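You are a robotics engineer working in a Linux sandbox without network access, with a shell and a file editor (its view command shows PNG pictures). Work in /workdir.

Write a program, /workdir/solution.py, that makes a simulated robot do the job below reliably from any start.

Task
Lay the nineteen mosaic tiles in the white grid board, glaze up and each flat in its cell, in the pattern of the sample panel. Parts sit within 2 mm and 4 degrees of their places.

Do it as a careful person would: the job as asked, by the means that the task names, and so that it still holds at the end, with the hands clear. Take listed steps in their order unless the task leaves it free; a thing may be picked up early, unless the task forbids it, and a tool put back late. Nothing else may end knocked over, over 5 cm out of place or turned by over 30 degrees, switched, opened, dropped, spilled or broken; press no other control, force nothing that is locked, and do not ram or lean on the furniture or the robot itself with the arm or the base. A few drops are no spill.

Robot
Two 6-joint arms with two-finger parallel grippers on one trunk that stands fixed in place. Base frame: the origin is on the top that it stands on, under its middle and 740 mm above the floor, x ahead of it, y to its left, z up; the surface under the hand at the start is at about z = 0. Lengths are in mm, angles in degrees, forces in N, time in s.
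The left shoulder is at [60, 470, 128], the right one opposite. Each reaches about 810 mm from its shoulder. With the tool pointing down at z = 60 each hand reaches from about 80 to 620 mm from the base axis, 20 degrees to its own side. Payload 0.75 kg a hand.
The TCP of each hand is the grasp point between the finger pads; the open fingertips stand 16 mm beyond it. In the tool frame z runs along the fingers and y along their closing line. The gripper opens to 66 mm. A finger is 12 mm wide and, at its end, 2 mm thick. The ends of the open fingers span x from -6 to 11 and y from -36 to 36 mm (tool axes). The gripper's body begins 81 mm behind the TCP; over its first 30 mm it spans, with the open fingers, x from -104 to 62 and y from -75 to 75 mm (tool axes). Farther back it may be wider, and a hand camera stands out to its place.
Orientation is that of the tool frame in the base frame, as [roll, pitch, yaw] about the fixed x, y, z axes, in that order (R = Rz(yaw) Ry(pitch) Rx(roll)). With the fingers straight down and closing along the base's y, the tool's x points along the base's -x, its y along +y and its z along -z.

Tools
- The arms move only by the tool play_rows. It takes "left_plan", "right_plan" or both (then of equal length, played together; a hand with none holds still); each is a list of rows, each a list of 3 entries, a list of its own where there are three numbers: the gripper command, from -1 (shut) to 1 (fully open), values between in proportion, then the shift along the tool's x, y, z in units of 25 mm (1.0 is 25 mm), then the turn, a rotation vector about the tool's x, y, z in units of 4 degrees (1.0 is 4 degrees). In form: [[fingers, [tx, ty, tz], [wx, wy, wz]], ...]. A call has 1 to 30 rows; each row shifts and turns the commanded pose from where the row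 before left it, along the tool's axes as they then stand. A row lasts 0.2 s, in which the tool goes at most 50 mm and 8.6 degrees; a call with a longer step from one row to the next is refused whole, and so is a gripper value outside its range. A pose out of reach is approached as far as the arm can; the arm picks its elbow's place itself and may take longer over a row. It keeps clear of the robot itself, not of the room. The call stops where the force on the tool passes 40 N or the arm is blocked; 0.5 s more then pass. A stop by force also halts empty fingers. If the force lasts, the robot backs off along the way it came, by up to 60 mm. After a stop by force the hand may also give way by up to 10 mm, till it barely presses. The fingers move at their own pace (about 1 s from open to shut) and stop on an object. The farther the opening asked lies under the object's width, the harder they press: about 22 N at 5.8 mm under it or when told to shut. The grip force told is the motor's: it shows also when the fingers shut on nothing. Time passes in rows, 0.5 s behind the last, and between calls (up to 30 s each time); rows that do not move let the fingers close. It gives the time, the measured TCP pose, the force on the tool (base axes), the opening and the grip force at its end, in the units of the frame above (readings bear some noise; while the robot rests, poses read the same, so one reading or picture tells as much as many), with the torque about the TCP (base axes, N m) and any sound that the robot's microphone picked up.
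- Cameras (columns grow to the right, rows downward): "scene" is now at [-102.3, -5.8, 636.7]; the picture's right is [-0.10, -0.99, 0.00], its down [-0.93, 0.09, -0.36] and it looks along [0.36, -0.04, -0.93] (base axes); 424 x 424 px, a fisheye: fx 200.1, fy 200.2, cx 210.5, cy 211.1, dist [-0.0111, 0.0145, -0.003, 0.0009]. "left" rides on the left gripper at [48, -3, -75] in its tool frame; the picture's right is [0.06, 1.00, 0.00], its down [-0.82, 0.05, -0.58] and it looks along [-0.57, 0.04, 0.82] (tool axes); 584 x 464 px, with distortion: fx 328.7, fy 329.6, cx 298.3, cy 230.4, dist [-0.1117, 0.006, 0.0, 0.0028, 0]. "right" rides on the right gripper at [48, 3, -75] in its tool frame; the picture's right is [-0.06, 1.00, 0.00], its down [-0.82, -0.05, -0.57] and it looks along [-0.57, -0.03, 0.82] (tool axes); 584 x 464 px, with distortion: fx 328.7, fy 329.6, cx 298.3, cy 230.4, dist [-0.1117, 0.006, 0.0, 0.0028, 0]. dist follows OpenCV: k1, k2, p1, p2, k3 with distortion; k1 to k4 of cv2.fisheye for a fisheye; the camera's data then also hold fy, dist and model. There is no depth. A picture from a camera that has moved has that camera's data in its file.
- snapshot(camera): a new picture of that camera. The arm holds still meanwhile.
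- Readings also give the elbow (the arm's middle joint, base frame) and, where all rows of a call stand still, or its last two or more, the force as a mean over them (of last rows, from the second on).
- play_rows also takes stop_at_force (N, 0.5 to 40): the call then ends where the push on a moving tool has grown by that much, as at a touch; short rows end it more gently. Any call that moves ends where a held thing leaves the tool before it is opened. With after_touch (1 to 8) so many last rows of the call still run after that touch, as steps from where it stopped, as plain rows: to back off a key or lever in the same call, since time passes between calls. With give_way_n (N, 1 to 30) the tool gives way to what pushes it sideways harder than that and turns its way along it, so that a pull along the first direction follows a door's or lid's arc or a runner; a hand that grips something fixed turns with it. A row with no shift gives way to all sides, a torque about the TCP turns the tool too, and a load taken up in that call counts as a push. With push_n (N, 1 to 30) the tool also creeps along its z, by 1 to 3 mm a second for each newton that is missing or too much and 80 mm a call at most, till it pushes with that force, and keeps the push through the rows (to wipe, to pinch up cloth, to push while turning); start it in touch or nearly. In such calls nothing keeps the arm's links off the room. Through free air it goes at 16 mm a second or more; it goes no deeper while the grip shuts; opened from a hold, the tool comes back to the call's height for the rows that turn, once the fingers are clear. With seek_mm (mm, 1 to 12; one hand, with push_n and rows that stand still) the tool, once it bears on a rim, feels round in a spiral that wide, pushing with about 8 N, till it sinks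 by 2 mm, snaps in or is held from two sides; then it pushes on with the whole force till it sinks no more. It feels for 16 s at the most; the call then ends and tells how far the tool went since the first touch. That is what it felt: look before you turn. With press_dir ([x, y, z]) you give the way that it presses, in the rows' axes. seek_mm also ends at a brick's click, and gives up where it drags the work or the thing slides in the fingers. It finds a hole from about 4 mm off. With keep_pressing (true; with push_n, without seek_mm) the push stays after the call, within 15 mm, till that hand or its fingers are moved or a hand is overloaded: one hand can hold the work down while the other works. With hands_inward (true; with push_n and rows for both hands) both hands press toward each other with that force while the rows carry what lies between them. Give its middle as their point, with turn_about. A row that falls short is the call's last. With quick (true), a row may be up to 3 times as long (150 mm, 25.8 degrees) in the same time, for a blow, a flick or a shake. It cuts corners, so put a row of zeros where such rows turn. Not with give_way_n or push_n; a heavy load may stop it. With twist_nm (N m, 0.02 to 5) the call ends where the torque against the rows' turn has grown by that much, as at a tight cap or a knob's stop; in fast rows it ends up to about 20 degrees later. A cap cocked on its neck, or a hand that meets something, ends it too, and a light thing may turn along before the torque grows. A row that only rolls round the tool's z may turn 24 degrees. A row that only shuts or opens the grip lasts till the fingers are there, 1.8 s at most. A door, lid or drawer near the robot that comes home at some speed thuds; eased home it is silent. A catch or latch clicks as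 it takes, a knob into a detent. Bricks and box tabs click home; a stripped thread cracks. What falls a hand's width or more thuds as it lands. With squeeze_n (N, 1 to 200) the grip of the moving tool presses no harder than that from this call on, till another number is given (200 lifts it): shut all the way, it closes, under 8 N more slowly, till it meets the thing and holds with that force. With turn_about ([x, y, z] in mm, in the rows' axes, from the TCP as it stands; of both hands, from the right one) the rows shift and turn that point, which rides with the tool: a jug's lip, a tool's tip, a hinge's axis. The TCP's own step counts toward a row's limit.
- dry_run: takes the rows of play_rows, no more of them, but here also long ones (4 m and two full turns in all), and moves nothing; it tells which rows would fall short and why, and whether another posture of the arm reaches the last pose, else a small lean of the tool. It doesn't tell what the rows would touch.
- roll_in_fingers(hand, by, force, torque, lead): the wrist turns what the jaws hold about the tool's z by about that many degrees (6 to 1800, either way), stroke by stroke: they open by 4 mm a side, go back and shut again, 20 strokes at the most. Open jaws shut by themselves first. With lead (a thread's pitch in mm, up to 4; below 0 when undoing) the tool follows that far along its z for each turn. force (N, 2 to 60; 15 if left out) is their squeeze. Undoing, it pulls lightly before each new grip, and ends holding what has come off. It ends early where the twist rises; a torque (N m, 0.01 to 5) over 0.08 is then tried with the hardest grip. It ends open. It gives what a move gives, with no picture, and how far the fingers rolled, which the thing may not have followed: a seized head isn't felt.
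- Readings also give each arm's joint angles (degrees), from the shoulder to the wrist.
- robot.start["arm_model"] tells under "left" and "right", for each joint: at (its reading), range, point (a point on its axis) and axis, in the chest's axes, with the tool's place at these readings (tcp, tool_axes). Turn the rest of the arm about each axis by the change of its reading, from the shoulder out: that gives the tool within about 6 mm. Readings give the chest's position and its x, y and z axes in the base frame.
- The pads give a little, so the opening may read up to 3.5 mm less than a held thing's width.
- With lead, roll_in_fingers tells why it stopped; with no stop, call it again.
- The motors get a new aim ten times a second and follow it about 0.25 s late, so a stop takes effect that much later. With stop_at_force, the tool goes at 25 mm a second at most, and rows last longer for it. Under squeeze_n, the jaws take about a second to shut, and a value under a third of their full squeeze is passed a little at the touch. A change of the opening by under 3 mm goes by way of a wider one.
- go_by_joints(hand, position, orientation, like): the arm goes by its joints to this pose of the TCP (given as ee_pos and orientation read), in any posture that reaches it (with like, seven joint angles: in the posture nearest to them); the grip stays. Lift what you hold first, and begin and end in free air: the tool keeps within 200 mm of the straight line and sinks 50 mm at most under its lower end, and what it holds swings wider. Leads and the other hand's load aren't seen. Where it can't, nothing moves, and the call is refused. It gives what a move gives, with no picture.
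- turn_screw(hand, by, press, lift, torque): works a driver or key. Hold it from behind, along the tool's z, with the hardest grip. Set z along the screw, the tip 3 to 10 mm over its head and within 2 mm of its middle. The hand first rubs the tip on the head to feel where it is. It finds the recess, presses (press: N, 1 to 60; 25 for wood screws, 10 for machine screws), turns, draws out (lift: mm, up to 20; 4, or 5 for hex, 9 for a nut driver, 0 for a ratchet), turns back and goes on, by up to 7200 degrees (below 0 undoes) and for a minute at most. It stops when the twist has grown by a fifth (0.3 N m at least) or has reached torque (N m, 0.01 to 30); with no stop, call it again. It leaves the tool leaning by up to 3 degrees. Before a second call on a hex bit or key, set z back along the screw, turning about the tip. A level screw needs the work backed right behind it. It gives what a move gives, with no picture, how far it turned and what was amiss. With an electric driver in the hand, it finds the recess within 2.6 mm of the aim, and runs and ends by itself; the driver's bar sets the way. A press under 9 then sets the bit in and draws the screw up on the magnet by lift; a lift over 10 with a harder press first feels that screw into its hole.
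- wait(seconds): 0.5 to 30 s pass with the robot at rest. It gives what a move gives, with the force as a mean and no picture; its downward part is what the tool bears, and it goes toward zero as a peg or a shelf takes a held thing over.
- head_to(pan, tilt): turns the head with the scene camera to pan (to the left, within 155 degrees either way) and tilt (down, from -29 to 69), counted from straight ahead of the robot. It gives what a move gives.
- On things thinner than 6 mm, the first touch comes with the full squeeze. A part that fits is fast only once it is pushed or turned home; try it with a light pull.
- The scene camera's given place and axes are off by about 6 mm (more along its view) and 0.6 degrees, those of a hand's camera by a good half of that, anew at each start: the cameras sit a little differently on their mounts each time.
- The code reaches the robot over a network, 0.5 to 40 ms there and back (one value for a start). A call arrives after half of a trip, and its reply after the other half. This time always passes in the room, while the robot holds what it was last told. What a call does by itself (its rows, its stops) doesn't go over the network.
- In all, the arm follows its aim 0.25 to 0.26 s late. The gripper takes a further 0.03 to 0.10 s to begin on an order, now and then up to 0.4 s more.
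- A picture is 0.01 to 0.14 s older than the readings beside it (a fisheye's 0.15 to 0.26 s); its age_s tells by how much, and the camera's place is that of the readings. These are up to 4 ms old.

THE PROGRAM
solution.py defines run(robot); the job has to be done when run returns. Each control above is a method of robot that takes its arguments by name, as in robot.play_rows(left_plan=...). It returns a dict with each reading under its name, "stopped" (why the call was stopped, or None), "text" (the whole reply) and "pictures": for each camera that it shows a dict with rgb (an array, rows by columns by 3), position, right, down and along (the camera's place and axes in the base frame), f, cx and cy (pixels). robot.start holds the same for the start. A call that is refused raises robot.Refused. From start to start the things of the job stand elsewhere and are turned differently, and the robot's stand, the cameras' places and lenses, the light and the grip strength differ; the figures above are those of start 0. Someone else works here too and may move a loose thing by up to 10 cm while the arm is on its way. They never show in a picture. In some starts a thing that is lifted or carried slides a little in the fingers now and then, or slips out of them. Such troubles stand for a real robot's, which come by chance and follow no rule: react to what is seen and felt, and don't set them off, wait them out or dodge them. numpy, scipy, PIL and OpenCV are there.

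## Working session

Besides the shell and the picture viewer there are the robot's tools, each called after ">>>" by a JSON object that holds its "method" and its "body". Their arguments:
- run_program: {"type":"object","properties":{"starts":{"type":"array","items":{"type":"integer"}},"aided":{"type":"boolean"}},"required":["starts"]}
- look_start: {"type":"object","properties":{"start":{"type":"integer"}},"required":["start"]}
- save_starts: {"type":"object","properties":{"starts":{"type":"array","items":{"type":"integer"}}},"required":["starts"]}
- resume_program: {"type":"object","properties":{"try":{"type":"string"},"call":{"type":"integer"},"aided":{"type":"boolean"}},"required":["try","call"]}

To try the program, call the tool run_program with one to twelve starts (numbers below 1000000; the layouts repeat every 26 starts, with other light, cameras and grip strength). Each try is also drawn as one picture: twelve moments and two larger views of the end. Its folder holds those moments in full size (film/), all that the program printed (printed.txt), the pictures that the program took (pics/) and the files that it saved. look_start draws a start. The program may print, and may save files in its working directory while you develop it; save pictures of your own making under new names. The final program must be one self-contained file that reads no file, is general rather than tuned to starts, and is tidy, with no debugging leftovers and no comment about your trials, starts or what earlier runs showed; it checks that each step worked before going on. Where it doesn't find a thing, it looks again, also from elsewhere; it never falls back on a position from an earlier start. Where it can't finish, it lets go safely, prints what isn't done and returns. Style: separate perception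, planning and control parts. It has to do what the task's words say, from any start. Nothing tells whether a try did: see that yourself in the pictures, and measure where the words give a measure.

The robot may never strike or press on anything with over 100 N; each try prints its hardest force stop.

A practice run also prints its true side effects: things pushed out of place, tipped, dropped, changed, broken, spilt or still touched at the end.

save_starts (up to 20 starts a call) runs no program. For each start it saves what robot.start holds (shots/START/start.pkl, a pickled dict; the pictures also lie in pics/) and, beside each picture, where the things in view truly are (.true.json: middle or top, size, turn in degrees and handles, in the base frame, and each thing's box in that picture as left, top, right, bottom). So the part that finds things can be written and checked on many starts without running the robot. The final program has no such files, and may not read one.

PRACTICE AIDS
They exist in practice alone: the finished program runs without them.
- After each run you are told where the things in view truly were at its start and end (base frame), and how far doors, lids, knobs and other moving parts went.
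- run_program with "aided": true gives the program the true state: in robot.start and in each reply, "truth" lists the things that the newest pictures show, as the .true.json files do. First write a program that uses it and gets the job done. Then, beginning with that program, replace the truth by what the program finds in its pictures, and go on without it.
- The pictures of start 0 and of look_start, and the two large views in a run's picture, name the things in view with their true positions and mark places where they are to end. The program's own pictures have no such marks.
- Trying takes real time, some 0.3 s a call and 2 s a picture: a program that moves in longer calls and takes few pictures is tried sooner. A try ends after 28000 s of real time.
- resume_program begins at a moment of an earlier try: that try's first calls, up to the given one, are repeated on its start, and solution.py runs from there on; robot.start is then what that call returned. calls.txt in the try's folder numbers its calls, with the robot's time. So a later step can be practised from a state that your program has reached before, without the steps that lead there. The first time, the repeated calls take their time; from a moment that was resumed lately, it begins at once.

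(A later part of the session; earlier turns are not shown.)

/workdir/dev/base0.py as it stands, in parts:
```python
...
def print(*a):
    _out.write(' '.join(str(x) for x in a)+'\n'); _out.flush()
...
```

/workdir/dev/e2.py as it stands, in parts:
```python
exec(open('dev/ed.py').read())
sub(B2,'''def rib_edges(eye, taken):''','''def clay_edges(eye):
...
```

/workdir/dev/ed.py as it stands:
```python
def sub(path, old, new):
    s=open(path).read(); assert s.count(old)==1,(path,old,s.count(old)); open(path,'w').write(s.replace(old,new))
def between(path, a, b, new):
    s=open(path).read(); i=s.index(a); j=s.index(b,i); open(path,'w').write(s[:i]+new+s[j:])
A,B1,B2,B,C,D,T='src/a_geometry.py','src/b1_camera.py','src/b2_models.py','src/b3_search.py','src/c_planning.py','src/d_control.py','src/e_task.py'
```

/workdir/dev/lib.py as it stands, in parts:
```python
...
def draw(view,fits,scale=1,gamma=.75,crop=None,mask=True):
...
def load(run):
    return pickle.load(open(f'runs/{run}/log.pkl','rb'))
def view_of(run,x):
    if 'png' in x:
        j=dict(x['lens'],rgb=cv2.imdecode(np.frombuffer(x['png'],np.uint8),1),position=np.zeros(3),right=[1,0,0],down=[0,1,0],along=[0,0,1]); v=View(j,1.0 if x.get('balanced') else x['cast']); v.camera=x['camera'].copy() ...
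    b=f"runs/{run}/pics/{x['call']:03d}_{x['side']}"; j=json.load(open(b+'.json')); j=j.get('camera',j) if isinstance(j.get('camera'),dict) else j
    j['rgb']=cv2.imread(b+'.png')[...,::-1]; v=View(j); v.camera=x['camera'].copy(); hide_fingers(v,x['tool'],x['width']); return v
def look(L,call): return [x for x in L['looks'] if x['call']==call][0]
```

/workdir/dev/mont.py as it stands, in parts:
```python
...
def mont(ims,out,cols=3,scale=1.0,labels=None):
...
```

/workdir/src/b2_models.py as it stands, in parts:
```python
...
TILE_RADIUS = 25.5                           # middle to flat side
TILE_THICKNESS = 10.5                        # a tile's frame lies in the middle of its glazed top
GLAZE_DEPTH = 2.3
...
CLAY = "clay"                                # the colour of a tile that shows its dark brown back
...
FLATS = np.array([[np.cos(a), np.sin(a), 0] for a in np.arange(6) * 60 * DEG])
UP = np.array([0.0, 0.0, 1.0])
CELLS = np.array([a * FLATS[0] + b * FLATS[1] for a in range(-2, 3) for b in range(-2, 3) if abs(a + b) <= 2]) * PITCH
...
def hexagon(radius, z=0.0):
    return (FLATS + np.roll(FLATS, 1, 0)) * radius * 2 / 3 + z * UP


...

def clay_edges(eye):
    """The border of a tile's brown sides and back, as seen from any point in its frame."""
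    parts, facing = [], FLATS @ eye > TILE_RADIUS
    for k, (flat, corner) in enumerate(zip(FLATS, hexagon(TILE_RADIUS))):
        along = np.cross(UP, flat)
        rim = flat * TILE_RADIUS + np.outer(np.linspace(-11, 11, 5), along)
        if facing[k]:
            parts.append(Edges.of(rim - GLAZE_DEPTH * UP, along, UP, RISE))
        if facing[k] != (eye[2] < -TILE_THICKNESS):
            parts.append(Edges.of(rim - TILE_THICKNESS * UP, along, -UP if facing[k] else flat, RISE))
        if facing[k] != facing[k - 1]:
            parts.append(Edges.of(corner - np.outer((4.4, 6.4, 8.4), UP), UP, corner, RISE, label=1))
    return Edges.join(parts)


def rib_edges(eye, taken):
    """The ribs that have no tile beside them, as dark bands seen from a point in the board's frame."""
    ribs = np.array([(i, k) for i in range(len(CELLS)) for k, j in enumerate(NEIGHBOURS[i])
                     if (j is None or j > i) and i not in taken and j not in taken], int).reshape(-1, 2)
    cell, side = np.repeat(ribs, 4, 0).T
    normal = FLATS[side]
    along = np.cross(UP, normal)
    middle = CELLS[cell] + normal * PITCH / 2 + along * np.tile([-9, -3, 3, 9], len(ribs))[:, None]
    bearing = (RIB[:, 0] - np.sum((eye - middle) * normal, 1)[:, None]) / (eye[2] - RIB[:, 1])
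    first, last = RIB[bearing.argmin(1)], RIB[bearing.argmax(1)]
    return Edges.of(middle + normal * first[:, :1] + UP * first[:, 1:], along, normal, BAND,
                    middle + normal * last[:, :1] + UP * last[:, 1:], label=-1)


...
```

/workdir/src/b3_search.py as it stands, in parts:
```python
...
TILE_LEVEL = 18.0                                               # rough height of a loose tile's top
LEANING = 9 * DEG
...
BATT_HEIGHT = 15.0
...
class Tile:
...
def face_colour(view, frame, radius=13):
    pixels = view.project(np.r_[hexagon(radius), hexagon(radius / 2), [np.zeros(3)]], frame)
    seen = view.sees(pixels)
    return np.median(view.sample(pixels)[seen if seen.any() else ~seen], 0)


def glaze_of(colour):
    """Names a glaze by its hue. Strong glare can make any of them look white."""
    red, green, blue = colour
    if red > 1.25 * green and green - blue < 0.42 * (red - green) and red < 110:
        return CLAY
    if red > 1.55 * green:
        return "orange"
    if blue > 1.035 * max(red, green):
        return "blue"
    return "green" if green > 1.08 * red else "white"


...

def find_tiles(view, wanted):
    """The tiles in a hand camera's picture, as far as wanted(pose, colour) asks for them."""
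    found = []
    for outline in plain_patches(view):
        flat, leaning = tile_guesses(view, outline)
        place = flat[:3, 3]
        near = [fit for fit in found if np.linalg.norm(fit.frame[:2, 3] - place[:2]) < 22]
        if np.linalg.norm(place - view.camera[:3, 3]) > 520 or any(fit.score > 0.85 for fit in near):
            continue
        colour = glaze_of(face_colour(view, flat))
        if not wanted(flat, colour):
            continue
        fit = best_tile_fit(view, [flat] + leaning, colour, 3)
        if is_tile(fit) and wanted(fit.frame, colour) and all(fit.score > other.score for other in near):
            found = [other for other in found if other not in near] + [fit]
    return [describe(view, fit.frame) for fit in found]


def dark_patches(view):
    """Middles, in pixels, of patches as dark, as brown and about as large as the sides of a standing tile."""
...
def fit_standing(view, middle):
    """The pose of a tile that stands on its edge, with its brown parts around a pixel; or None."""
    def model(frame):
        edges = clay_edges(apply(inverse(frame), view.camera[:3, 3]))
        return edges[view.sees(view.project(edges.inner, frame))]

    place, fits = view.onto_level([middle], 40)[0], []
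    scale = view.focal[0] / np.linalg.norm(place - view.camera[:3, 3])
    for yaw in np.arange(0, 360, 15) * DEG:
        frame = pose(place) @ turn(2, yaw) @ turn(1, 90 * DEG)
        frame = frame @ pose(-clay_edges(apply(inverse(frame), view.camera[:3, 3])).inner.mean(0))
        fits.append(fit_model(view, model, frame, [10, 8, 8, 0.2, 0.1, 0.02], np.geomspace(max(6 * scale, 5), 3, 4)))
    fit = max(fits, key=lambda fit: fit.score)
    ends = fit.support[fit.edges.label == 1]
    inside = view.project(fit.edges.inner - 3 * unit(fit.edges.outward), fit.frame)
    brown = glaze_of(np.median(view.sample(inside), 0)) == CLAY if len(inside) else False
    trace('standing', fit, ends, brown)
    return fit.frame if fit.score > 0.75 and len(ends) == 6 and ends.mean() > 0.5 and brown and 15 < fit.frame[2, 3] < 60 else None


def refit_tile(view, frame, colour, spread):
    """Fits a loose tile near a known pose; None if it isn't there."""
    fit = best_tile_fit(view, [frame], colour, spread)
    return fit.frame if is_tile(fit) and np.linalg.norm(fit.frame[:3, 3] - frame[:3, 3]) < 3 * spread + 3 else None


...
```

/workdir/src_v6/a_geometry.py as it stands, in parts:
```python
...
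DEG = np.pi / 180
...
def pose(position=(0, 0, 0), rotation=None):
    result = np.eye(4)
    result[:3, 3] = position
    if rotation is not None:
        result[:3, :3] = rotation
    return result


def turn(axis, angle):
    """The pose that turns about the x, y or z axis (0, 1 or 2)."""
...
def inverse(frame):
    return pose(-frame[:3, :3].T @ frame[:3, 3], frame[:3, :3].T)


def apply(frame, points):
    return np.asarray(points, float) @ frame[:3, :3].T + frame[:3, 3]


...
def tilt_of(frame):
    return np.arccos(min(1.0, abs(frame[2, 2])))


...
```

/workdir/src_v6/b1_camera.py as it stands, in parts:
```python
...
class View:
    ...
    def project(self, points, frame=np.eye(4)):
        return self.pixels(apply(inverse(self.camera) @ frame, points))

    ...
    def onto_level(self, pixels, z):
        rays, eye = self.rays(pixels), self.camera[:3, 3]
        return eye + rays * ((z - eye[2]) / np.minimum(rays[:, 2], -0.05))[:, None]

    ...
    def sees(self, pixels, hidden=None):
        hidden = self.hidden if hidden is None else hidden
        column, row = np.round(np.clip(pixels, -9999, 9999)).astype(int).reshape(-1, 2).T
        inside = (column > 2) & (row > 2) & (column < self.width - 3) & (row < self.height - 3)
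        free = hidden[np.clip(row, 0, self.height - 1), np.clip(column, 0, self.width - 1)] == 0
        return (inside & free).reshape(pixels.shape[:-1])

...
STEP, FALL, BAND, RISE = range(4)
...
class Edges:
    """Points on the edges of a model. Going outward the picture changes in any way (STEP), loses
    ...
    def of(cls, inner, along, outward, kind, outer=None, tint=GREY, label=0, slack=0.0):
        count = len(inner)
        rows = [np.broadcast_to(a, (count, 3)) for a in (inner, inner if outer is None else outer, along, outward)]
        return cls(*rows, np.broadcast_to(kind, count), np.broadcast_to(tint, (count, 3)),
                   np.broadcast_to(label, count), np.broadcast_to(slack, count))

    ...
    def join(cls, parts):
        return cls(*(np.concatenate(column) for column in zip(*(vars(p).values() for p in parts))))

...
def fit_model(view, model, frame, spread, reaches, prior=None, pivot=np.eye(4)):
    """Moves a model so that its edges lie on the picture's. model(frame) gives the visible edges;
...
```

```bash
cd /workdir && cat > dev/e3.py <<'EOF'
exec(open('dev/ed.py').read())
between(B2,'def clay_edges(eye):','def rib_edges(','''def clay_edges(eye):
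    """The border of a tile's brown sides and back, as seen from any point in its frame."""
    side, steps = np.repeat(np.arange(6), 4), np.tile(np.linspace(-1, 1, 4), 6)[:, None]
    normal, corner, facing = FLATS[side], hexagon(TILE_RADIUS)[side], FLATS @ eye > TILE_RADIUS
    along = np.cross(UP, normal)
    rim = normal * TILE_RADIUS + 10 * steps * along
    return Edges.join([
        Edges.of(rim - GLAZE_DEPTH * UP, along, UP, RISE)[facing[side]],
        Edges.of(rim - TILE_THICKNESS * UP, along, normal - UP, RISE)[facing[side] != (eye[2] < -TILE_THICKNESS)],
        Edges.of(corner + (2 * steps - 6.4) * UP, UP, corner, RISE, label=1)[facing[side] != facing[side - 1]]])


''')
sub(B,'len(ends) == 6','len(ends) == 8')
EOF
python3 dev/e3.py; cat > dev/t82.py <<'EOF'
exec(open('dev/lib.py').read())
last=[None]
def trace(tag,*a):
    if tag=='standing': last[0]=a
S=pickle.load(open('dev/st.pkl','rb')); ims=[]; labs=[]; C={}
for a in sys.argv[1:]:
    s,c,k=a.split(':'); run='022_start'+s; L=C.setdefault(run,load(run)); x=look(L,int(c)); v=view_of(run,x)
    o=[o for o in S if o['run']==run and o['call']==int(c) and o['k']==int(k) and (int(k)>=0 or o['ok'])][0]; p=v.project([o['frame'][:3,3]])[0]
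    m=min(dark_patches(v),key=lambda m:np.linalg.norm(m-p)); t=time.time(); fit_standing(v,m); fit=last[0][0]; print(a,round(time.time()-t,2),round(fit.score,2),fit.frame[:3,3])
    x0,y0=np.clip(m-65,0,[584-130,464-130]).astype(int)
    ims.append(draw(v,[fit],2.4,0.6,(x0,y0,x0+130,y0+130))[:310,:310]); labs.append(a)
mont(ims,'v/a.png',4,1,labs)
EOF
rm -f v/a.png; python3 dev/t82.py 4:153:0 4:382:0 9:163:0 9:401:0 9:413:2 4:320:0 9:279:0 4:386:0 9:313:-1 9:387:-1 9:353:0 9:375:2
```

```text
4:153:0 0.34 0.87 [263.58 325.49  34.32]
4:382:0 0.36 0.84 [262.81 322.58  36.38]
9:163:0 0.37 0.89 [362.47 324.15  35.53]
9:401:0 0.35 0.82 [372.62 313.96  24.04]
9:413:2 0.32 0.84 [ 594.42 -332.13   21.61]
4:320:0 0.33 0.62 [279.71 321.57  17.87]
9:279:0 0.47 0.99 [362.07 325.18  36.65]
4:386:0 0.35 0.96 [257.61 327.58  31.95]
9:313:-1 0.42 0.71 [ 175.04 -107.63   37.68]
9:387:-1 0.42 0.8 [500.28 501.95  44.63]
9:353:0 0.46 0.47 [362.64 318.47  41.94]
9:375:2 0.33 0.59 [ 585.02 -348.83   18.93]
```

View /workdir/v/a.png

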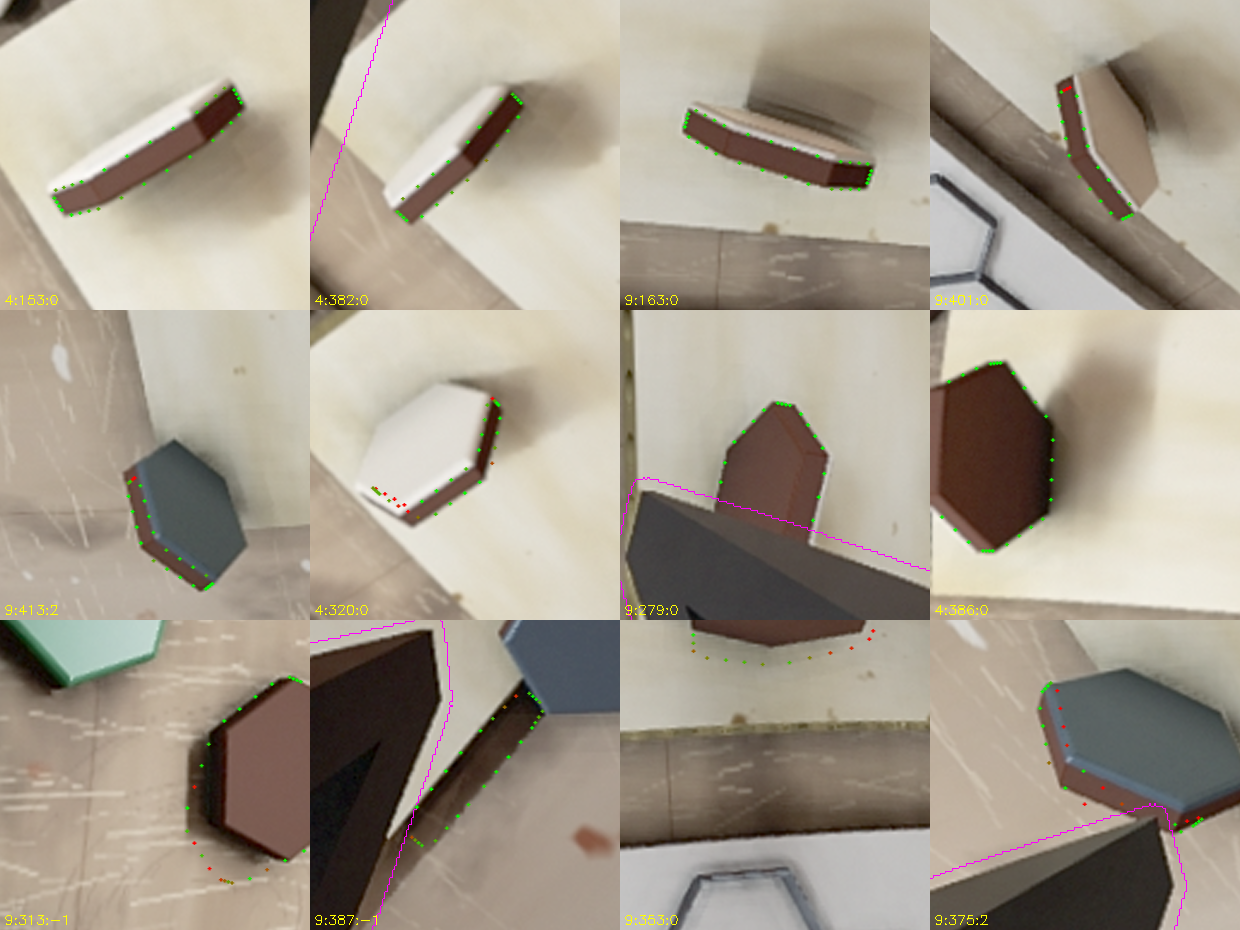

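```bash
cd /workdir && cat > dev/e4.py <<'EOF'
exec(open('dev/ed.py').read())
between(B,'def dark_patches(view):','def refit_tile(','''def dark_patches(view):
    """Middles, in pixels, of patches as dark, as brown and about as long as the sides of a standing tile."""
    red, green, _ = np.moveaxis(view.smooth, 2, 0)
    dark = (red < 0.7 * np.median(red[view.hidden == 0])) & (red > 1.3 * green) & (view.hidden == 0)
    dark = cv2.morphologyEx(dark.astype(np.uint8), cv2.MORPH_OPEN, np.ones((4, 4)))
    for contour in cv2.findContours(dark, cv2.RETR_EXTERNAL, cv2.CHAIN_APPROX_NONE)[0]:
        ground = view.onto_level(contour[:, 0], 45)
        _, radius = cv2.minEnclosingCircle(ground[:, :2].astype(np.float32))
        if 17 < radius < 50 and np.linalg.norm(ground[0] - view.camera[:3, 3]) < 430:
            yield contour[:, 0].mean(0)


def fit_standing(view, middle):
    """The pose of a tile that stands on its edge, with its brown parts around a pixel; or None."""
    def model(frame):
        edges = clay_edges(apply(inverse(frame), view.camera[:3, 3]))
        return edges[view.sees(view.project(edges.inner, frame))]

    level, fits = TILE_RADIUS + BATT_HEIGHT / 2, []
    sight = view.camera[:3, 3] - view.onto_level([middle], level)[0]
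    reaches = np.geomspace(max(7 * view.focal[0] / np.linalg.norm(sight), 5), 3, 5)
    for yaw in np.arange(0, 360, 18) * DEG:
        upright = turn(2, yaw) @ turn(1, 90 * DEG)
        offset = apply(upright, clay_edges(apply(upright.T, sight)).inner.mean(0))
        frame = pose(view.onto_level([middle], level + offset[2])[0] - offset) @ upright
        fits.append(fit_model(view, model, frame, [10, 8, 8, 0.2, 0.1, 0.02], reaches))
    fit = max(fits, key=lambda fit: fit.score * (np.sum(fit.edges.label) == 8))
    ends = fit.support @ fit.edges.label / 8
    trace('standing', fit, ends)
    return fit.frame if fit.score > 0.8 and ends > 0.7 and 15 < fit.frame[2, 3] < 55 else None


def find_standing(view, wanted, lying):
    """The tiles that stand on edge in a picture, apart from the lying ones, as far as wanted(pose, colour)
    asks for them. Their glaze isn't named, and which side it is on shows only from aside."""
    found = []
    for middle in dark_patches(view):
        place = view.onto_level([middle], TILE_LEVEL)[0]
        if wanted(pose(place), CLAY) and all(np.linalg.norm(tile.place[:2] - place[:2]) > 36 for tile in lying + found):
            frame = fit_standing(view, middle)
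            if frame is not None:
                found.append(Tile(frame, CLAY, np.linalg.norm(frame[:3, 3] - view.camera[:3, 3])))
    return found


''')
EOF
python3 dev/e4.py; cat > dev/t83.py <<'EOF'
exec(open('dev/lib.py').read())
import re
last=[]
def trace(tag,*a):
    if tag=='standing': last.append(a)
t0=time.time(); out=[]; nv=0; names=Counter()
for run in sys.argv[1:]:
    L=load(run); st=[]; fl=[]
    for l in open(f'runs/{run}/out.txt'):
        m=re.match(r'\[(\d+)\] RESULT (\w+) \[([^\]]*)\]',l)
        if m: (st if m[2]=='stand' else fl).append((int(m[1])-8,np.array(m[3].split(),float)))
    if run=='022_start4': st.append((199,np.array([271,-260,25.])))
    seen=Counter(); could=Counter(); line=[]
    for x in L['looks']:
        if x['opening']==0 or x['board'] is None or x['call']<50 or (not st and x['camera'][2,3]<160): continue
        if not st and any(t=='board' for t,_ in x['notes']): continue
        v=view_of(run,x); nv+=1
        wanted=lambda f,c: 70<f[0,3]<745 and abs(f[1,3])<705 and (c!='white' or np.linalg.norm(apply(x['board'],CELLS)[:,:2]-f[:2,3],axis=1).min()>30)
        ly=find_tiles(v,wanted); S=find_standing(v,wanted,ly); got=[]
        for t in ly:
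            d=[np.linalg.norm(t.place[:2]-p[:2]) for c,p in fl if c<=x['call']]; ds=[np.linalg.norm(t.place[:2]-p[:2]) for c,p in st if c<=x['call']]
            if ds and min(ds)<30: line.append(f"LYING@stand {x['call']} {t.colour} tilt {round(tilt_of(t.frame)/DEG)}")
            elif d and min(d)<48: names[t.colour]+=1; out.append(face_colour(v,t.frame))
            elif t.colour==CLAY: line.append(f"CLAY? {x['call']} {t.place.round()}")
        for t in S:
            d=[np.linalg.norm(t.place[:2]-p[:2]) if c<=x['call'] else 999 for c,p in st]
            k=int(np.argmin(d)) if d and min(d)<30 else -1; got.append(k); eye=apply(inverse(t.frame),v.camera[:3,3]); obl=np.degrees(np.arcsin((eye[2]+5)/np.linalg.norm(eye)))
            if k<0: line.append(f"FALSE {x['call']} {t.place.round()}")
            elif abs(obl)>14: line.append(f"{k}:{x['call']} n{round(np.degrees(np.arctan2(t.frame[1,2],t.frame[0,2])))} z{round(t.place[2])} o{round(obl)}")
        for k,(c,p) in enumerate(st):
            q=np.r_[p[:2],p[2]+15]
            if c<=x['call'] and v.sees(v.project(q+np.r_[np.eye(3),-np.eye(3)]*32)).all() and np.linalg.norm(q-v.camera[:3,3])<400 and apply(inverse(v.camera),q)[2]>50:
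                could[k]+=1; seen[k]+=k in got
                if k not in got: line.append(f"MISS {k}:{x['call']}")
    print(run,{k:(seen[k],could[k]) for k in could},' | '.join(sorted(line)),flush=True)
print(nv,'views',len(last),'fits',round(time.time()-t0),'s',names)
if out: c=np.array(out); print('red',np.percentile(c[:,0],[0,50,95,100]),'r/g',np.percentile(c[:,0]/c[:,1],[0,5,50]),'k',np.percentile((c[:,1]-c[:,2])/(c[:,0]-c[:,1]),[0,50,95,100]))
EOF
(python3 dev/t83.py 022_start4 022_start9 > v/o1.txt 2>&1 &  python3 dev/t83.py 022_start3 022_start12 > v/o2.txt 2>&1; wait); cat v/o1.txt v/o2.txt
```

```text
022_start4 {0: (7, 10), 1: (13, 13), 2: (10, 12)} 0:260 n-180 z33 o-15 | 1:225 n-110 z34 o21 | 1:272 n-109 z35 o20 | 1:352 n-110 z36 o36 | 1:356 n-109 z36 o21 | 2:221 n88 z32 o-33 | 2:225 n89 z34 o-19 | 2:268 n89 z36 o18 | 2:270 n88 z36 o-24 | 2:272 n89 z37 o-20 | 2:364 n-91 z33 o-30 | CLAY? 113 [ 213. -105.   14.] | CLAY? 115 [ 214. -105.   14.] | CLAY? 117 [ 214. -106.   10.] | CLAY? 203 [ 214. -108.   14.] | CLAY? 229 [ 214. -105.   18.] | CLAY? 268 [ 214. -105.   20.] | CLAY? 270 [ 214. -106.   19.] | CLAY? 297 [ 214. -106.   19.] | CLAY? 344 [ 213. -109.   17.] | CLAY? 350 [ 215. -106.   21.] | CLAY? 364 [ 214. -105.   16.] | FALSE 221 [ 255. -182.   36.] | LYING@stand 232 clay tilt 29 | LYING@stand 348 clay tilt 43 | LYING@stand 386 clay tilt 20 | MISS 0:250 | MISS 0:320 | MISS 0:330 | MISS 2:232 | MISS 2:344
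022_start9 {0: (11, 13), 1: (8, 12), 2: (9, 13)} 0:385 n77 z38 o15 | 0:401 n81 z38 o25 | 1:233 n-79 z32 o-17 | 1:267 n100 z38 o-18 | 1:277 n101 z37 o22 | 1:327 n100 z38 o35 | 1:405 n100 z39 o-14 | 2:211 n129 z39 o18 | 2:215 n134 z34 o16 | 2:243 n131 z36 o24 | 2:294 n129 z38 o-24 | 2:373 n130 z38 o22 | FALSE 255 [ 165. -459.   31.] | LYING@stand 221 clay tilt 48 | LYING@stand 239 green tilt 19 | LYING@stand 249 green tilt 21 | LYING@stand 349 green tilt 44 | LYING@stand 413 green tilt 45 | MISS 0:275 | MISS 0:329 | MISS 1:180 | MISS 1:182 | MISS 1:349 | MISS 1:401 | MISS 2:239 | MISS 2:249 | MISS 2:375 | MISS 2:413
249 views 452 fits 502 s Counter({'clay': 118})
red [32.34 68.47 81.23 84.42] r/g [1.6  1.62 1.71] k [0.21 0.28 0.35 0.39]
022_start3 {0: (6, 8), 1: (10, 10), 2: (7, 7)} 0:277 n-118 z38 o17 | 0:334 n-122 z35 o16 | 1:221 n120 z37 o-14 | 1:257 n-58 z36 o-31 | 1:311 n121 z39 o-24 | 1:313 n120 z39 o-25 | 1:315 n121 z38 o-18 | 1:374 n120 z39 o-15 | LYING@stand 233 clay tilt 36 | LYING@stand 289 clay tilt 22 | MISS 0:233 | MISS 0:356
022_start12 {0: (6, 13), 1: (9, 11), 2: (0, 9)} 0:211 n-101 z33 o21 | 1:213 n-120 z34 o18 | 1:217 n-121 z34 o27 | 1:272 n-121 z35 o27 | 1:378 n-120 z36 o20 | 1:380 n-119 z36 o-14 | LYING@stand 207 clay tilt 45 | LYING@stand 215 green tilt 34 | LYING@stand 217 white tilt 22 | LYING@stand 240 clay tilt 30 | LYING@stand 270 white tilt 25 | LYING@stand 302 blue tilt 23 | LYING@stand 304 blue tilt 28 | LYING@stand 306 blue tilt 28 | LYING@stand 332 clay tilt 19 | LYING@stand 368 clay tilt 1 | MISS 0:213 | MISS 0:217 | MISS 0:268 | MISS 0:270 | MISS 0:332 | MISS 0:338 | MISS 0:344 | MISS 1:178 | MISS 1:276 | MISS 2:197 | MISS 2:199 | MISS 2:201 | MISS 2:203 | MISS 2:244 | MISS 2:258 | MISS 2:304 | MISS 2:326 | MISS 2:368
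243 views 445 fits 480 s Counter({'clay': 138})
red [45.02 69.81 94.95 99.69] r/g [1.58 1.61 1.79] k [0.24 0.29 0.33 0.35]
```

```bash
cd /workdir && cat > dev/t82.py <<'EOF'
exec(open('dev/lib.py').read())
import re
last=[None]
def trace(tag,*a):
    if tag=='standing': last[0]=a
ims=[]; labs=[]; C={}
for a in sys.argv[1:]:
    s,c,k=a.split(':'); run='022_start'+s; L=C.setdefault(run,load(run)); x=look(L,int(c)); v=view_of(run,x)
    st=[np.array(m[1].split(),float) for l in open(f'runs/{run}/out.txt') if (m:=re.match(r'\[\d+\] RESULT stand \[([^\]]*)\]',l))]+[np.array([271,-260,25.])]
    p=v.project([st[int(k)]+15*UP])[0]; ms=[m for m in dark_patches(v) if np.linalg.norm(m-p)<50]; fit=None
    if ms:
        fit_standing(v,min(ms,key=lambda m:np.linalg.norm(m-p))); fit=last[0][0]; print(a,round(fit.score,2),round(last[0][1],2),fit.frame[:3,3])
    else: print(a,'no patch')
    x0,y0=np.clip(p-80,0,[584-160,464-160]).astype(int)
    ims.append(draw(v,[fit],1.6,0.6,(x0,y0,x0+160,y0+160))[:255,:255]); labs.append(a)
mont(ims,'v/a.png',5,1,labs)
EOF
rm -f v/a.png; python3 dev/t82.py 12:197:2 12:199:2 12:201:2 12:203:2 12:244:2 12:213:0 12:268:0 12:338:0 12:178:1 12:276:1 9:180:1 9:182:1 9:329:0 4:330:0 4:344:2
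```

```text
12:197:2 0.46 0.69 [490.52 501.69  31.87]
12:199:2 no patch
12:201:2 0.46 0.7 [491.5  498.46  33.03]
12:203:2 0.49 0.92 [503.09 497.82  27.38]
12:244:2 0.52 0.79 [497.66 489.74  32.25]
12:213:0 0.34 0.6 [ 388.96 -156.83   36.1 ]
12:268:0 0.45 0.77 [ 386.49 -164.97   36.55]
12:338:0 0.8 0.55 [ 389.19 -162.91   35.59]
12:178:1 0.85 0.92 [ 554.46 -300.14   55.01]
12:276:1 no patch
9:180:1 0.61 0.84 [477.02 348.18  21.7 ]
9:182:1 no patch
9:329:0 0.47 0.76 [361.81 311.07  18.3 ]
4:330:0 0.84 0.67 [262.56 327.35  36.76]
4:344:2 no patch
```

View /workdir/v/a.png

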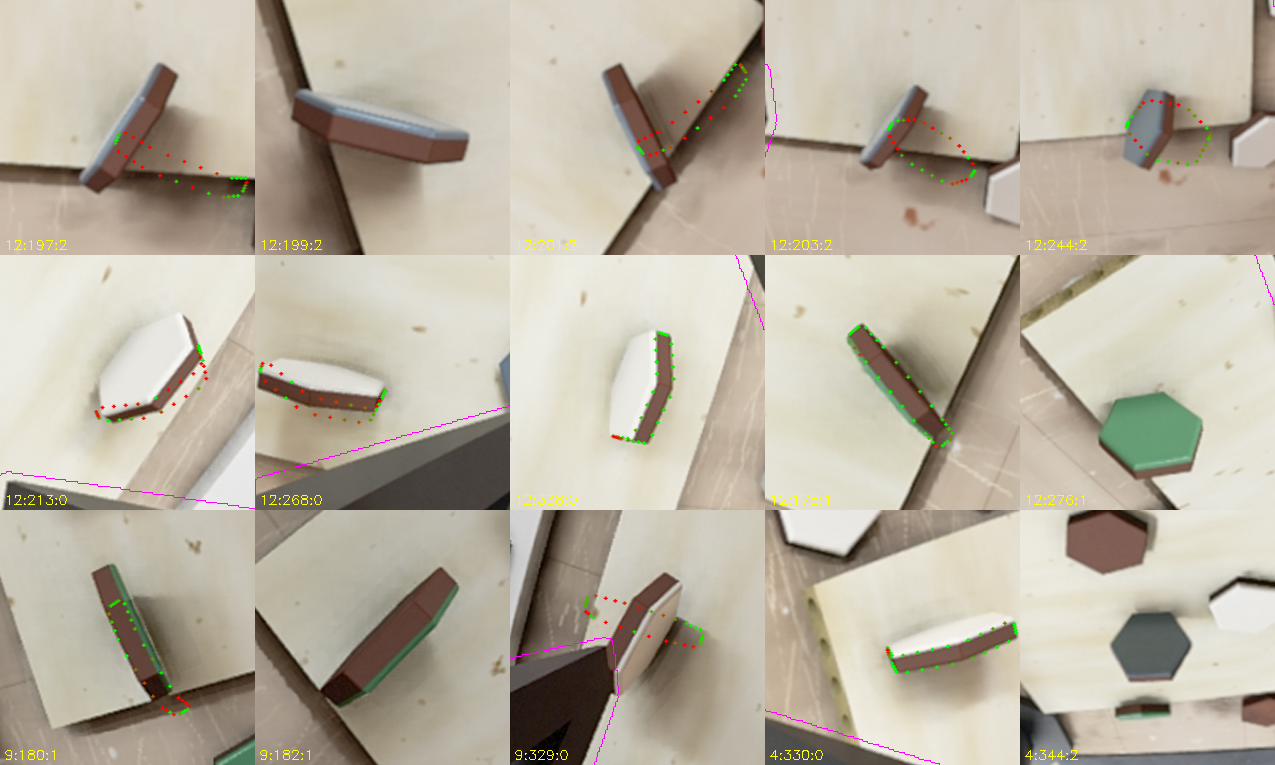

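```bash
cd /workdir && cat > dev/e5.py <<'EOF'
exec(open('dev/ed.py').read())
sub(B,'''    red, green, _ = np.moveaxis(view.smooth, 2, 0)
    dark = (red < 0.7 * np.median(red[view.hidden == 0])) & (red > 1.3 * green) & (view.hidden == 0)
    dark = cv2.morphologyEx(dark.astype(np.uint8), cv2.MORPH_OPEN, np.ones((4, 4)))
''','''    dark = (is_clay(*np.moveaxis(view.smooth, 2, 0)) & (view.hidden == 0)).astype(np.uint8)
    dark = cv2.morphologyEx(dark, cv2.MORPH_OPEN, cv2.getStructuringElement(cv2.MORPH_ELLIPSE, (5, 5)))
''')
sub(B,'''    if red > 1.25 * green and green - blue < 0.42 * (red - green) and red < 110:
''','''    if is_clay(red, green, blue):
''')
sub(B,'''def glaze_of(colour):''','''def is_clay(red, green, blue):
    return (red > 1.4 * green) & (green - blue < 0.44 * (red - green)) & (red < 130)


def glaze_of(colour):''')
sub(B,'ends > 0.7 and 15 < fit.frame[2, 3] < 55','ends > 0.52 and 15 < fit.frame[2, 3] < 58')
between(B,'def find_standing(','def refit_tile(','''def find_tiles(view, wanted):
    """The tiles in a hand camera's picture, as far as wanted(pose, colour) asks for them.
    The glaze of a standing one isn't named, and which side it is on shows only from aside."""
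    def apart(tile, place):
        return np.linalg.norm(tile.place[:2] - place[:2]) > 36

    tiles = lying_tiles(view, wanted)
    for middle in dark_patches(view):
        place = view.onto_level([middle], TILE_LEVEL)[0]
        if wanted(pose(place), CLAY) and all(apart(tile, place) or tilt_of(tile.frame) > LEANING for tile in tiles):
            frame = fit_standing(view, middle)
            if frame is not None:
                standing = Tile(frame, CLAY, np.linalg.norm(frame[:3, 3] - view.camera[:3, 3]))
                tiles = [tile for tile in tiles if apart(tile, standing.place)] + [standing]
    return tiles


''')
sub(B,'''def find_tiles(view, wanted):
    """The tiles in a hand camera's picture, as far as wanted(pose, colour) asks for them."""
    found = []
''','''def lying_tiles(view, wanted):
    found = []
''')
EOF
python3 dev/e5.py; sed -i 's/ly=find_tiles(v,wanted); S=find_standing(v,wanted,ly); got=\[\]/al=find_tiles(v,wanted); ly=[t for t in al if not t.stands]; S=[t for t in al if t.stands]; got=[]/; s/elif abs(obl)>14:/elif abs(obl)>19:/; s/elif t.colour==CLAY: line/elif t.colour==CLAY and not fl: line/' dev/t83.py
(python3 dev/t83.py 022_start4 022_start9 > v/o1.txt 2>&1 &  python3 dev/t83.py 022_start3 022_start12 > v/o2.txt 2>&1; wait); cat v/o1.txt v/o2.txt
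```

```text
022_start4 {0: (8, 10), 1: (10, 13), 2: (11, 12)} 0:386 n-180 z31 o-42 | 1:272 n-109 z36 o20 | 1:356 n-108 z36 o21 | 2:221 n88 z32 o-33 | 2:225 n88 z34 o-19 | 2:232 n88 z33 o-35 | 2:270 n88 z35 o-24 | 2:272 n89 z37 o-20 | 2:364 n91 z35 o33 | FALSE 221 [ 255. -182.   36.] | LYING@stand 348 clay tilt 43 | MISS 0:250 | MISS 0:320 | MISS 1:225 | MISS 1:274 | MISS 1:352 | MISS 2:344
022_start9 {0: (11, 13), 1: (10, 12), 2: (9, 13)} 0:401 n81 z38 o25 | 1:277 n101 z37 o22 | 1:327 n100 z38 o35 | 2:249 n130 z37 o34 | 2:294 n129 z38 o-24 | 2:373 n129 z38 o22 | LYING@stand 239 green tilt 19 | LYING@stand 349 green tilt 44 | LYING@stand 413 green tilt 45 | MISS 0:275 | MISS 0:329 | MISS 1:349 | MISS 1:401 | MISS 2:239 | MISS 2:243 | MISS 2:375 | MISS 2:413
249 views 234 fits 399 s Counter({'clay': 118})
red [32.34 68.47 81.23 84.42] r/g [1.6  1.62 1.71] k [0.21 0.28 0.35 0.39]
022_start3 {0: (8, 8), 1: (10, 10), 2: (7, 7)} 0:233 n-120 z32 o-31 | 1:257 n123 z37 o32 | 1:311 n121 z39 o-24 | 1:313 n120 z39 o-25 | LYING@stand 289 clay tilt 22
022_start12 {0: (8, 13), 1: (7, 11), 2: (7, 9)} 0:240 n-101 z26 o-41 | 0:332 n-100 z29 o-51 | 0:338 n-102 z36 o21 | 1:378 n-120 z36 o20 | 2:244 n-120 z33 o23 | LYING@stand 207 clay tilt 45 | LYING@stand 215 green tilt 34 | LYING@stand 217 white tilt 22 | LYING@stand 270 white tilt 25 | LYING@stand 302 blue tilt 23 | LYING@stand 304 blue tilt 28 | LYING@stand 306 blue tilt 28 | LYING@stand 368 clay tilt 1 | MISS 0:211 | MISS 0:213 | MISS 0:217 | MISS 0:270 | MISS 0:344 | MISS 1:213 | MISS 1:272 | MISS 1:276 | MISS 1:338 | MISS 2:304 | MISS 2:368
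243 views 204 fits 383 s Counter({'clay': 138})
red [45.02 69.81 94.95 99.69] r/g [1.58 1.61 1.79] k [0.24 0.29 0.33 0.35]
```

```bash
cd /workdir && ls && wc -l src/*.py && cat dev/build.sh && cat src/a_geometry.py
```

```text
__pycache__
dev
final_v1.py
pics
runs
shots
solution.py
src
src_v1
src_v2
src_v3
src_v4
src_v5
src_v6
start0
v
   167 src/a_geometry.py
   196 src/b1_camera.py
   159 src/b2_models.py
   433 src/b3_search.py
   335 src/c_planning.py
   183 src/d_control.py
   653 src/e_task.py
  2126 total
#!/bin/bash
cd /workdir
if [ "$1" = final ]; then cat src/*.py | grep -v '^ *trace(' > solution.py
else cat src/*.py dev/logger.py $@ > solution.py; fi
python3 -m py_compile solution.py && wc -l solution.py
"""Lays nineteen hexagonal mosaic tiles in the grid board, in the pattern of the sample panel.

The head camera reads the sample and finds the board, on which both arms are then calibrated.
The hand cameras find the tiles, guide each one over its cell and check that it lies flat.
The file's parts are geometry, perception, planning, control and the job that ties them together.
"""

import itertools
from collections import Counter
from dataclasses import dataclass, field, replace
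from functools import cached_property

import cv2
import numpy as np
from scipy.optimize import least_squares
from scipy.spatial.distance import cdist
from scipy.spatial.transform import Rotation

# ======================================================================
# Geometry. Lengths are in mm, angles in radians, poses are 4 x 4 matrices.
# ======================================================================

DEG = np.pi / 180
SIDES = ("left", "right")


def pose(position=(0, 0, 0), rotation=None):
    result = np.eye(4)
    result[:3, 3] = position
    if rotation is not None:
        result[:3, :3] = rotation
    return result


def turn(axis, angle):
    """The pose that turns about the x, y or z axis (0, 1 or 2)."""
    i, j = (axis + 1) % 3, (axis + 2) % 3
    result = np.eye(4)
    result[i, i] = result[j, j] = np.cos(angle)
    result[j, i] = np.sin(angle)
    result[i, j] = -result[j, i]
    return result


def shift(x=0.0, y=0.0, z=0.0):
    return pose((x, y, z))


def inverse(frame):
    return pose(-frame[:3, :3].T @ frame[:3, 3], frame[:3, :3].T)


def apply(frame, points):
    return np.asarray(points, float) @ frame[:3, :3].T + frame[:3, 3]


def motion(vector):
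    """The pose of a shift (first three numbers) and a rotation vector (last three)."""
    return pose(vector[:3], cv2.Rodrigues(np.array(vector[3:], float))[0])


def rotation_vector(rotation):
    return Rotation.from_matrix(rotation[:3, :3]).as_rotvec()


def difference(target, origin):
    """Shift and rotation vector, in the outer axes, that lead from origin to target."""
    return np.r_[target[:3, 3] - origin[:3, 3], rotation_vector(target[:3, :3] @ origin[:3, :3].T)]


def wrap(angle, period=2 * np.pi):
    return (angle + period / 2) % period - period / 2


def unit(vectors):
    return vectors / (np.linalg.norm(vectors, axis=-1, keepdims=True) + 1e-12)


def yaw_of(frame):
    return np.arctan2(-frame[0, 1], frame[1, 1])


def tilt_of(frame):
    return np.arccos(min(1.0, abs(frame[2, 2])))


def tool_down(position, yaw, pitch=0.0):
    """A tool that points down, its camera facing along yaw; pitch lifts the camera."""
    return pose(position) @ turn(2, yaw) @ turn(1, np.pi + pitch)


class Kinematics:
    """Closed-form model of one arm: waist, shoulder, elbow and a three-joint wrist."""

    UPPER, ELBOW_OFFSET, FOREARM, HAND = 300.0, 60.0, 300.0, 199.7
    LOW = np.array([-170, -98, 28, -80, 14, -166]) * DEG
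    HIGH = np.array([170, 66, 170, 80, 120, 166]) * DEG

    def __init__(self, shoulder):
        self.shoulder = np.array(shoulder, float)

    def forward(self, q):
        return (pose(self.shoulder) @ turn(2, q[0]) @ turn(1, q[1])
                @ shift(self.ELBOW_OFFSET, 0, self.UPPER) @ turn(1, q[2] - np.pi / 2)
                @ shift(self.FOREARM) @ turn(0, q[3]) @ turn(1, q[4]) @ turn(0, q[5])
                @ shift(self.HAND) @ turn(1, np.pi / 2))

    def joints(self, tool):
        """Joint angles for a tool pose; the arm is stretched if the pose is too far."""
        wrist = tool[:3, 3] - self.HAND * tool[:3, 2] - self.shoulder
        radius, span = np.hypot(wrist[0], wrist[1]), np.linalg.norm(wrist)
        upper = np.hypot(self.UPPER, self.ELBOW_OFFSET)
        bend = (upper ** 2 + span ** 2 - self.FOREARM ** 2) / (2 * upper * span)
        lean = np.arctan2(radius, wrist[2]) - np.arccos(np.clip(bend, -1, 1))
        waist = np.arctan2(wrist[1], wrist[0])
        shoulder = lean - np.arctan2(self.ELBOW_OFFSET, self.UPPER)
        forearm = np.arctan2(radius - upper * np.sin(lean), wrist[2] - upper * np.cos(lean))
        w = (turn(2, waist) @ turn(1, forearm - np.pi / 2)).T[:3, :3] @ (tool @ turn(1, -np.pi / 2))[:3, :3]
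        return np.array([waist, shoulder, forearm - shoulder, np.arctan2(w[1, 0], -w[2, 0]),
                         np.arccos(np.clip(w[0, 0], -1, 1)), np.arctan2(w[0, 1], w[0, 2])])

    def leeway(self, q):
        """How far the joint that is nearest to its limit can still turn."""
        return min((q - self.LOW).min(), (self.HIGH - q).min())

    def jacobian(self, q, point):
        """Motion of a point of the tool, and the tool's turn, for each joint."""
        at = self.forward(q) @ point
        return np.column_stack([difference(self.forward(q + 1e-5 * e) @ point, at) / 1e-5 for e in np.eye(6)])

    def levers(self, q):
        """Level distances (m) from the shoulder, elbow and wrist to the tool."""
        hand = self.HAND * (np.cos(q[4]) * np.sin(q[1] + q[2]) + np.sin(q[4]) * np.cos(q[3]) * np.cos(q[1] + q[2]))
        forearm = self.FOREARM * np.sin(q[1] + q[2])
        upper = self.UPPER * np.sin(q[1]) + self.ELBOW_OFFSET * np.cos(q[1])
        return np.array([upper, forearm, hand]) / 1000

    def error(self, q, terms):
        """True minus read joint angles, from six offsets and the give of three joints under gravity."""
        upper, forearm, hand = self.levers(q)
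        give = terms[6:] * [upper + 0.6 * forearm + 0.3 * hand, forearm + 0.5 * hand, hand]
        return terms[:6] + [0, give[0], give[1], 0, give[2], 0]

    def polar(self, tool):
        """Azimuth, radius and height about the shoulder, and the tool's yaw from that azimuth."""
        x, y, _ = tool[:3, 3] - self.shoulder
        azimuth, roll = np.arctan2(y, x), self.joints(tool)[5]
        return np.array([azimuth, np.hypot(x, y), tool[2, 3], wrap(yaw_of(tool) - azimuth + roll) - roll])

    def from_polar(self, azimuth, radius, z, yaw):
        return shift(*self.shoulder[:2]) @ turn(2, azimuth) @ shift(radius, 0, z) @ turn(2, yaw)

    def sweep(self, start, end, step, angle_step=6 * DEG):
        """Poses from start to end on a spiral about the shoulder, without winding the wrist up."""
        a, b = self.polar(start), self.polar(end)
        lean_a, lean_b = (turn(2, -yaw_of(t))[:3, :3] @ t[:3, :3] for t in (start, end))
        lean = rotation_vector(lean_b @ lean_a.T)
        d = b - a
        length = np.linalg.norm([d[0] * max(a[1], b[1]), d[1], d[2]])
        angle = np.hypot(max(abs(d[0] + d[3]), abs(d[3])), np.linalg.norm(lean))
        count = int(1.2 * max(length / step, angle / angle_step)) + 1
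        shares = np.arange(1, count + 1) / count
        return [self.from_polar(*(a + t * d)) @ motion(np.r_[0, 0, 0, t * lean]) @ pose(rotation=lean_a)
                for t in shares - 0.1 * np.sin(2 * np.pi * shares)]

    def elbow(self, q):
        return apply(pose(self.shoulder) @ turn(2, q[0]) @ turn(1, q[1]), (0, 0, self.UPPER))
```

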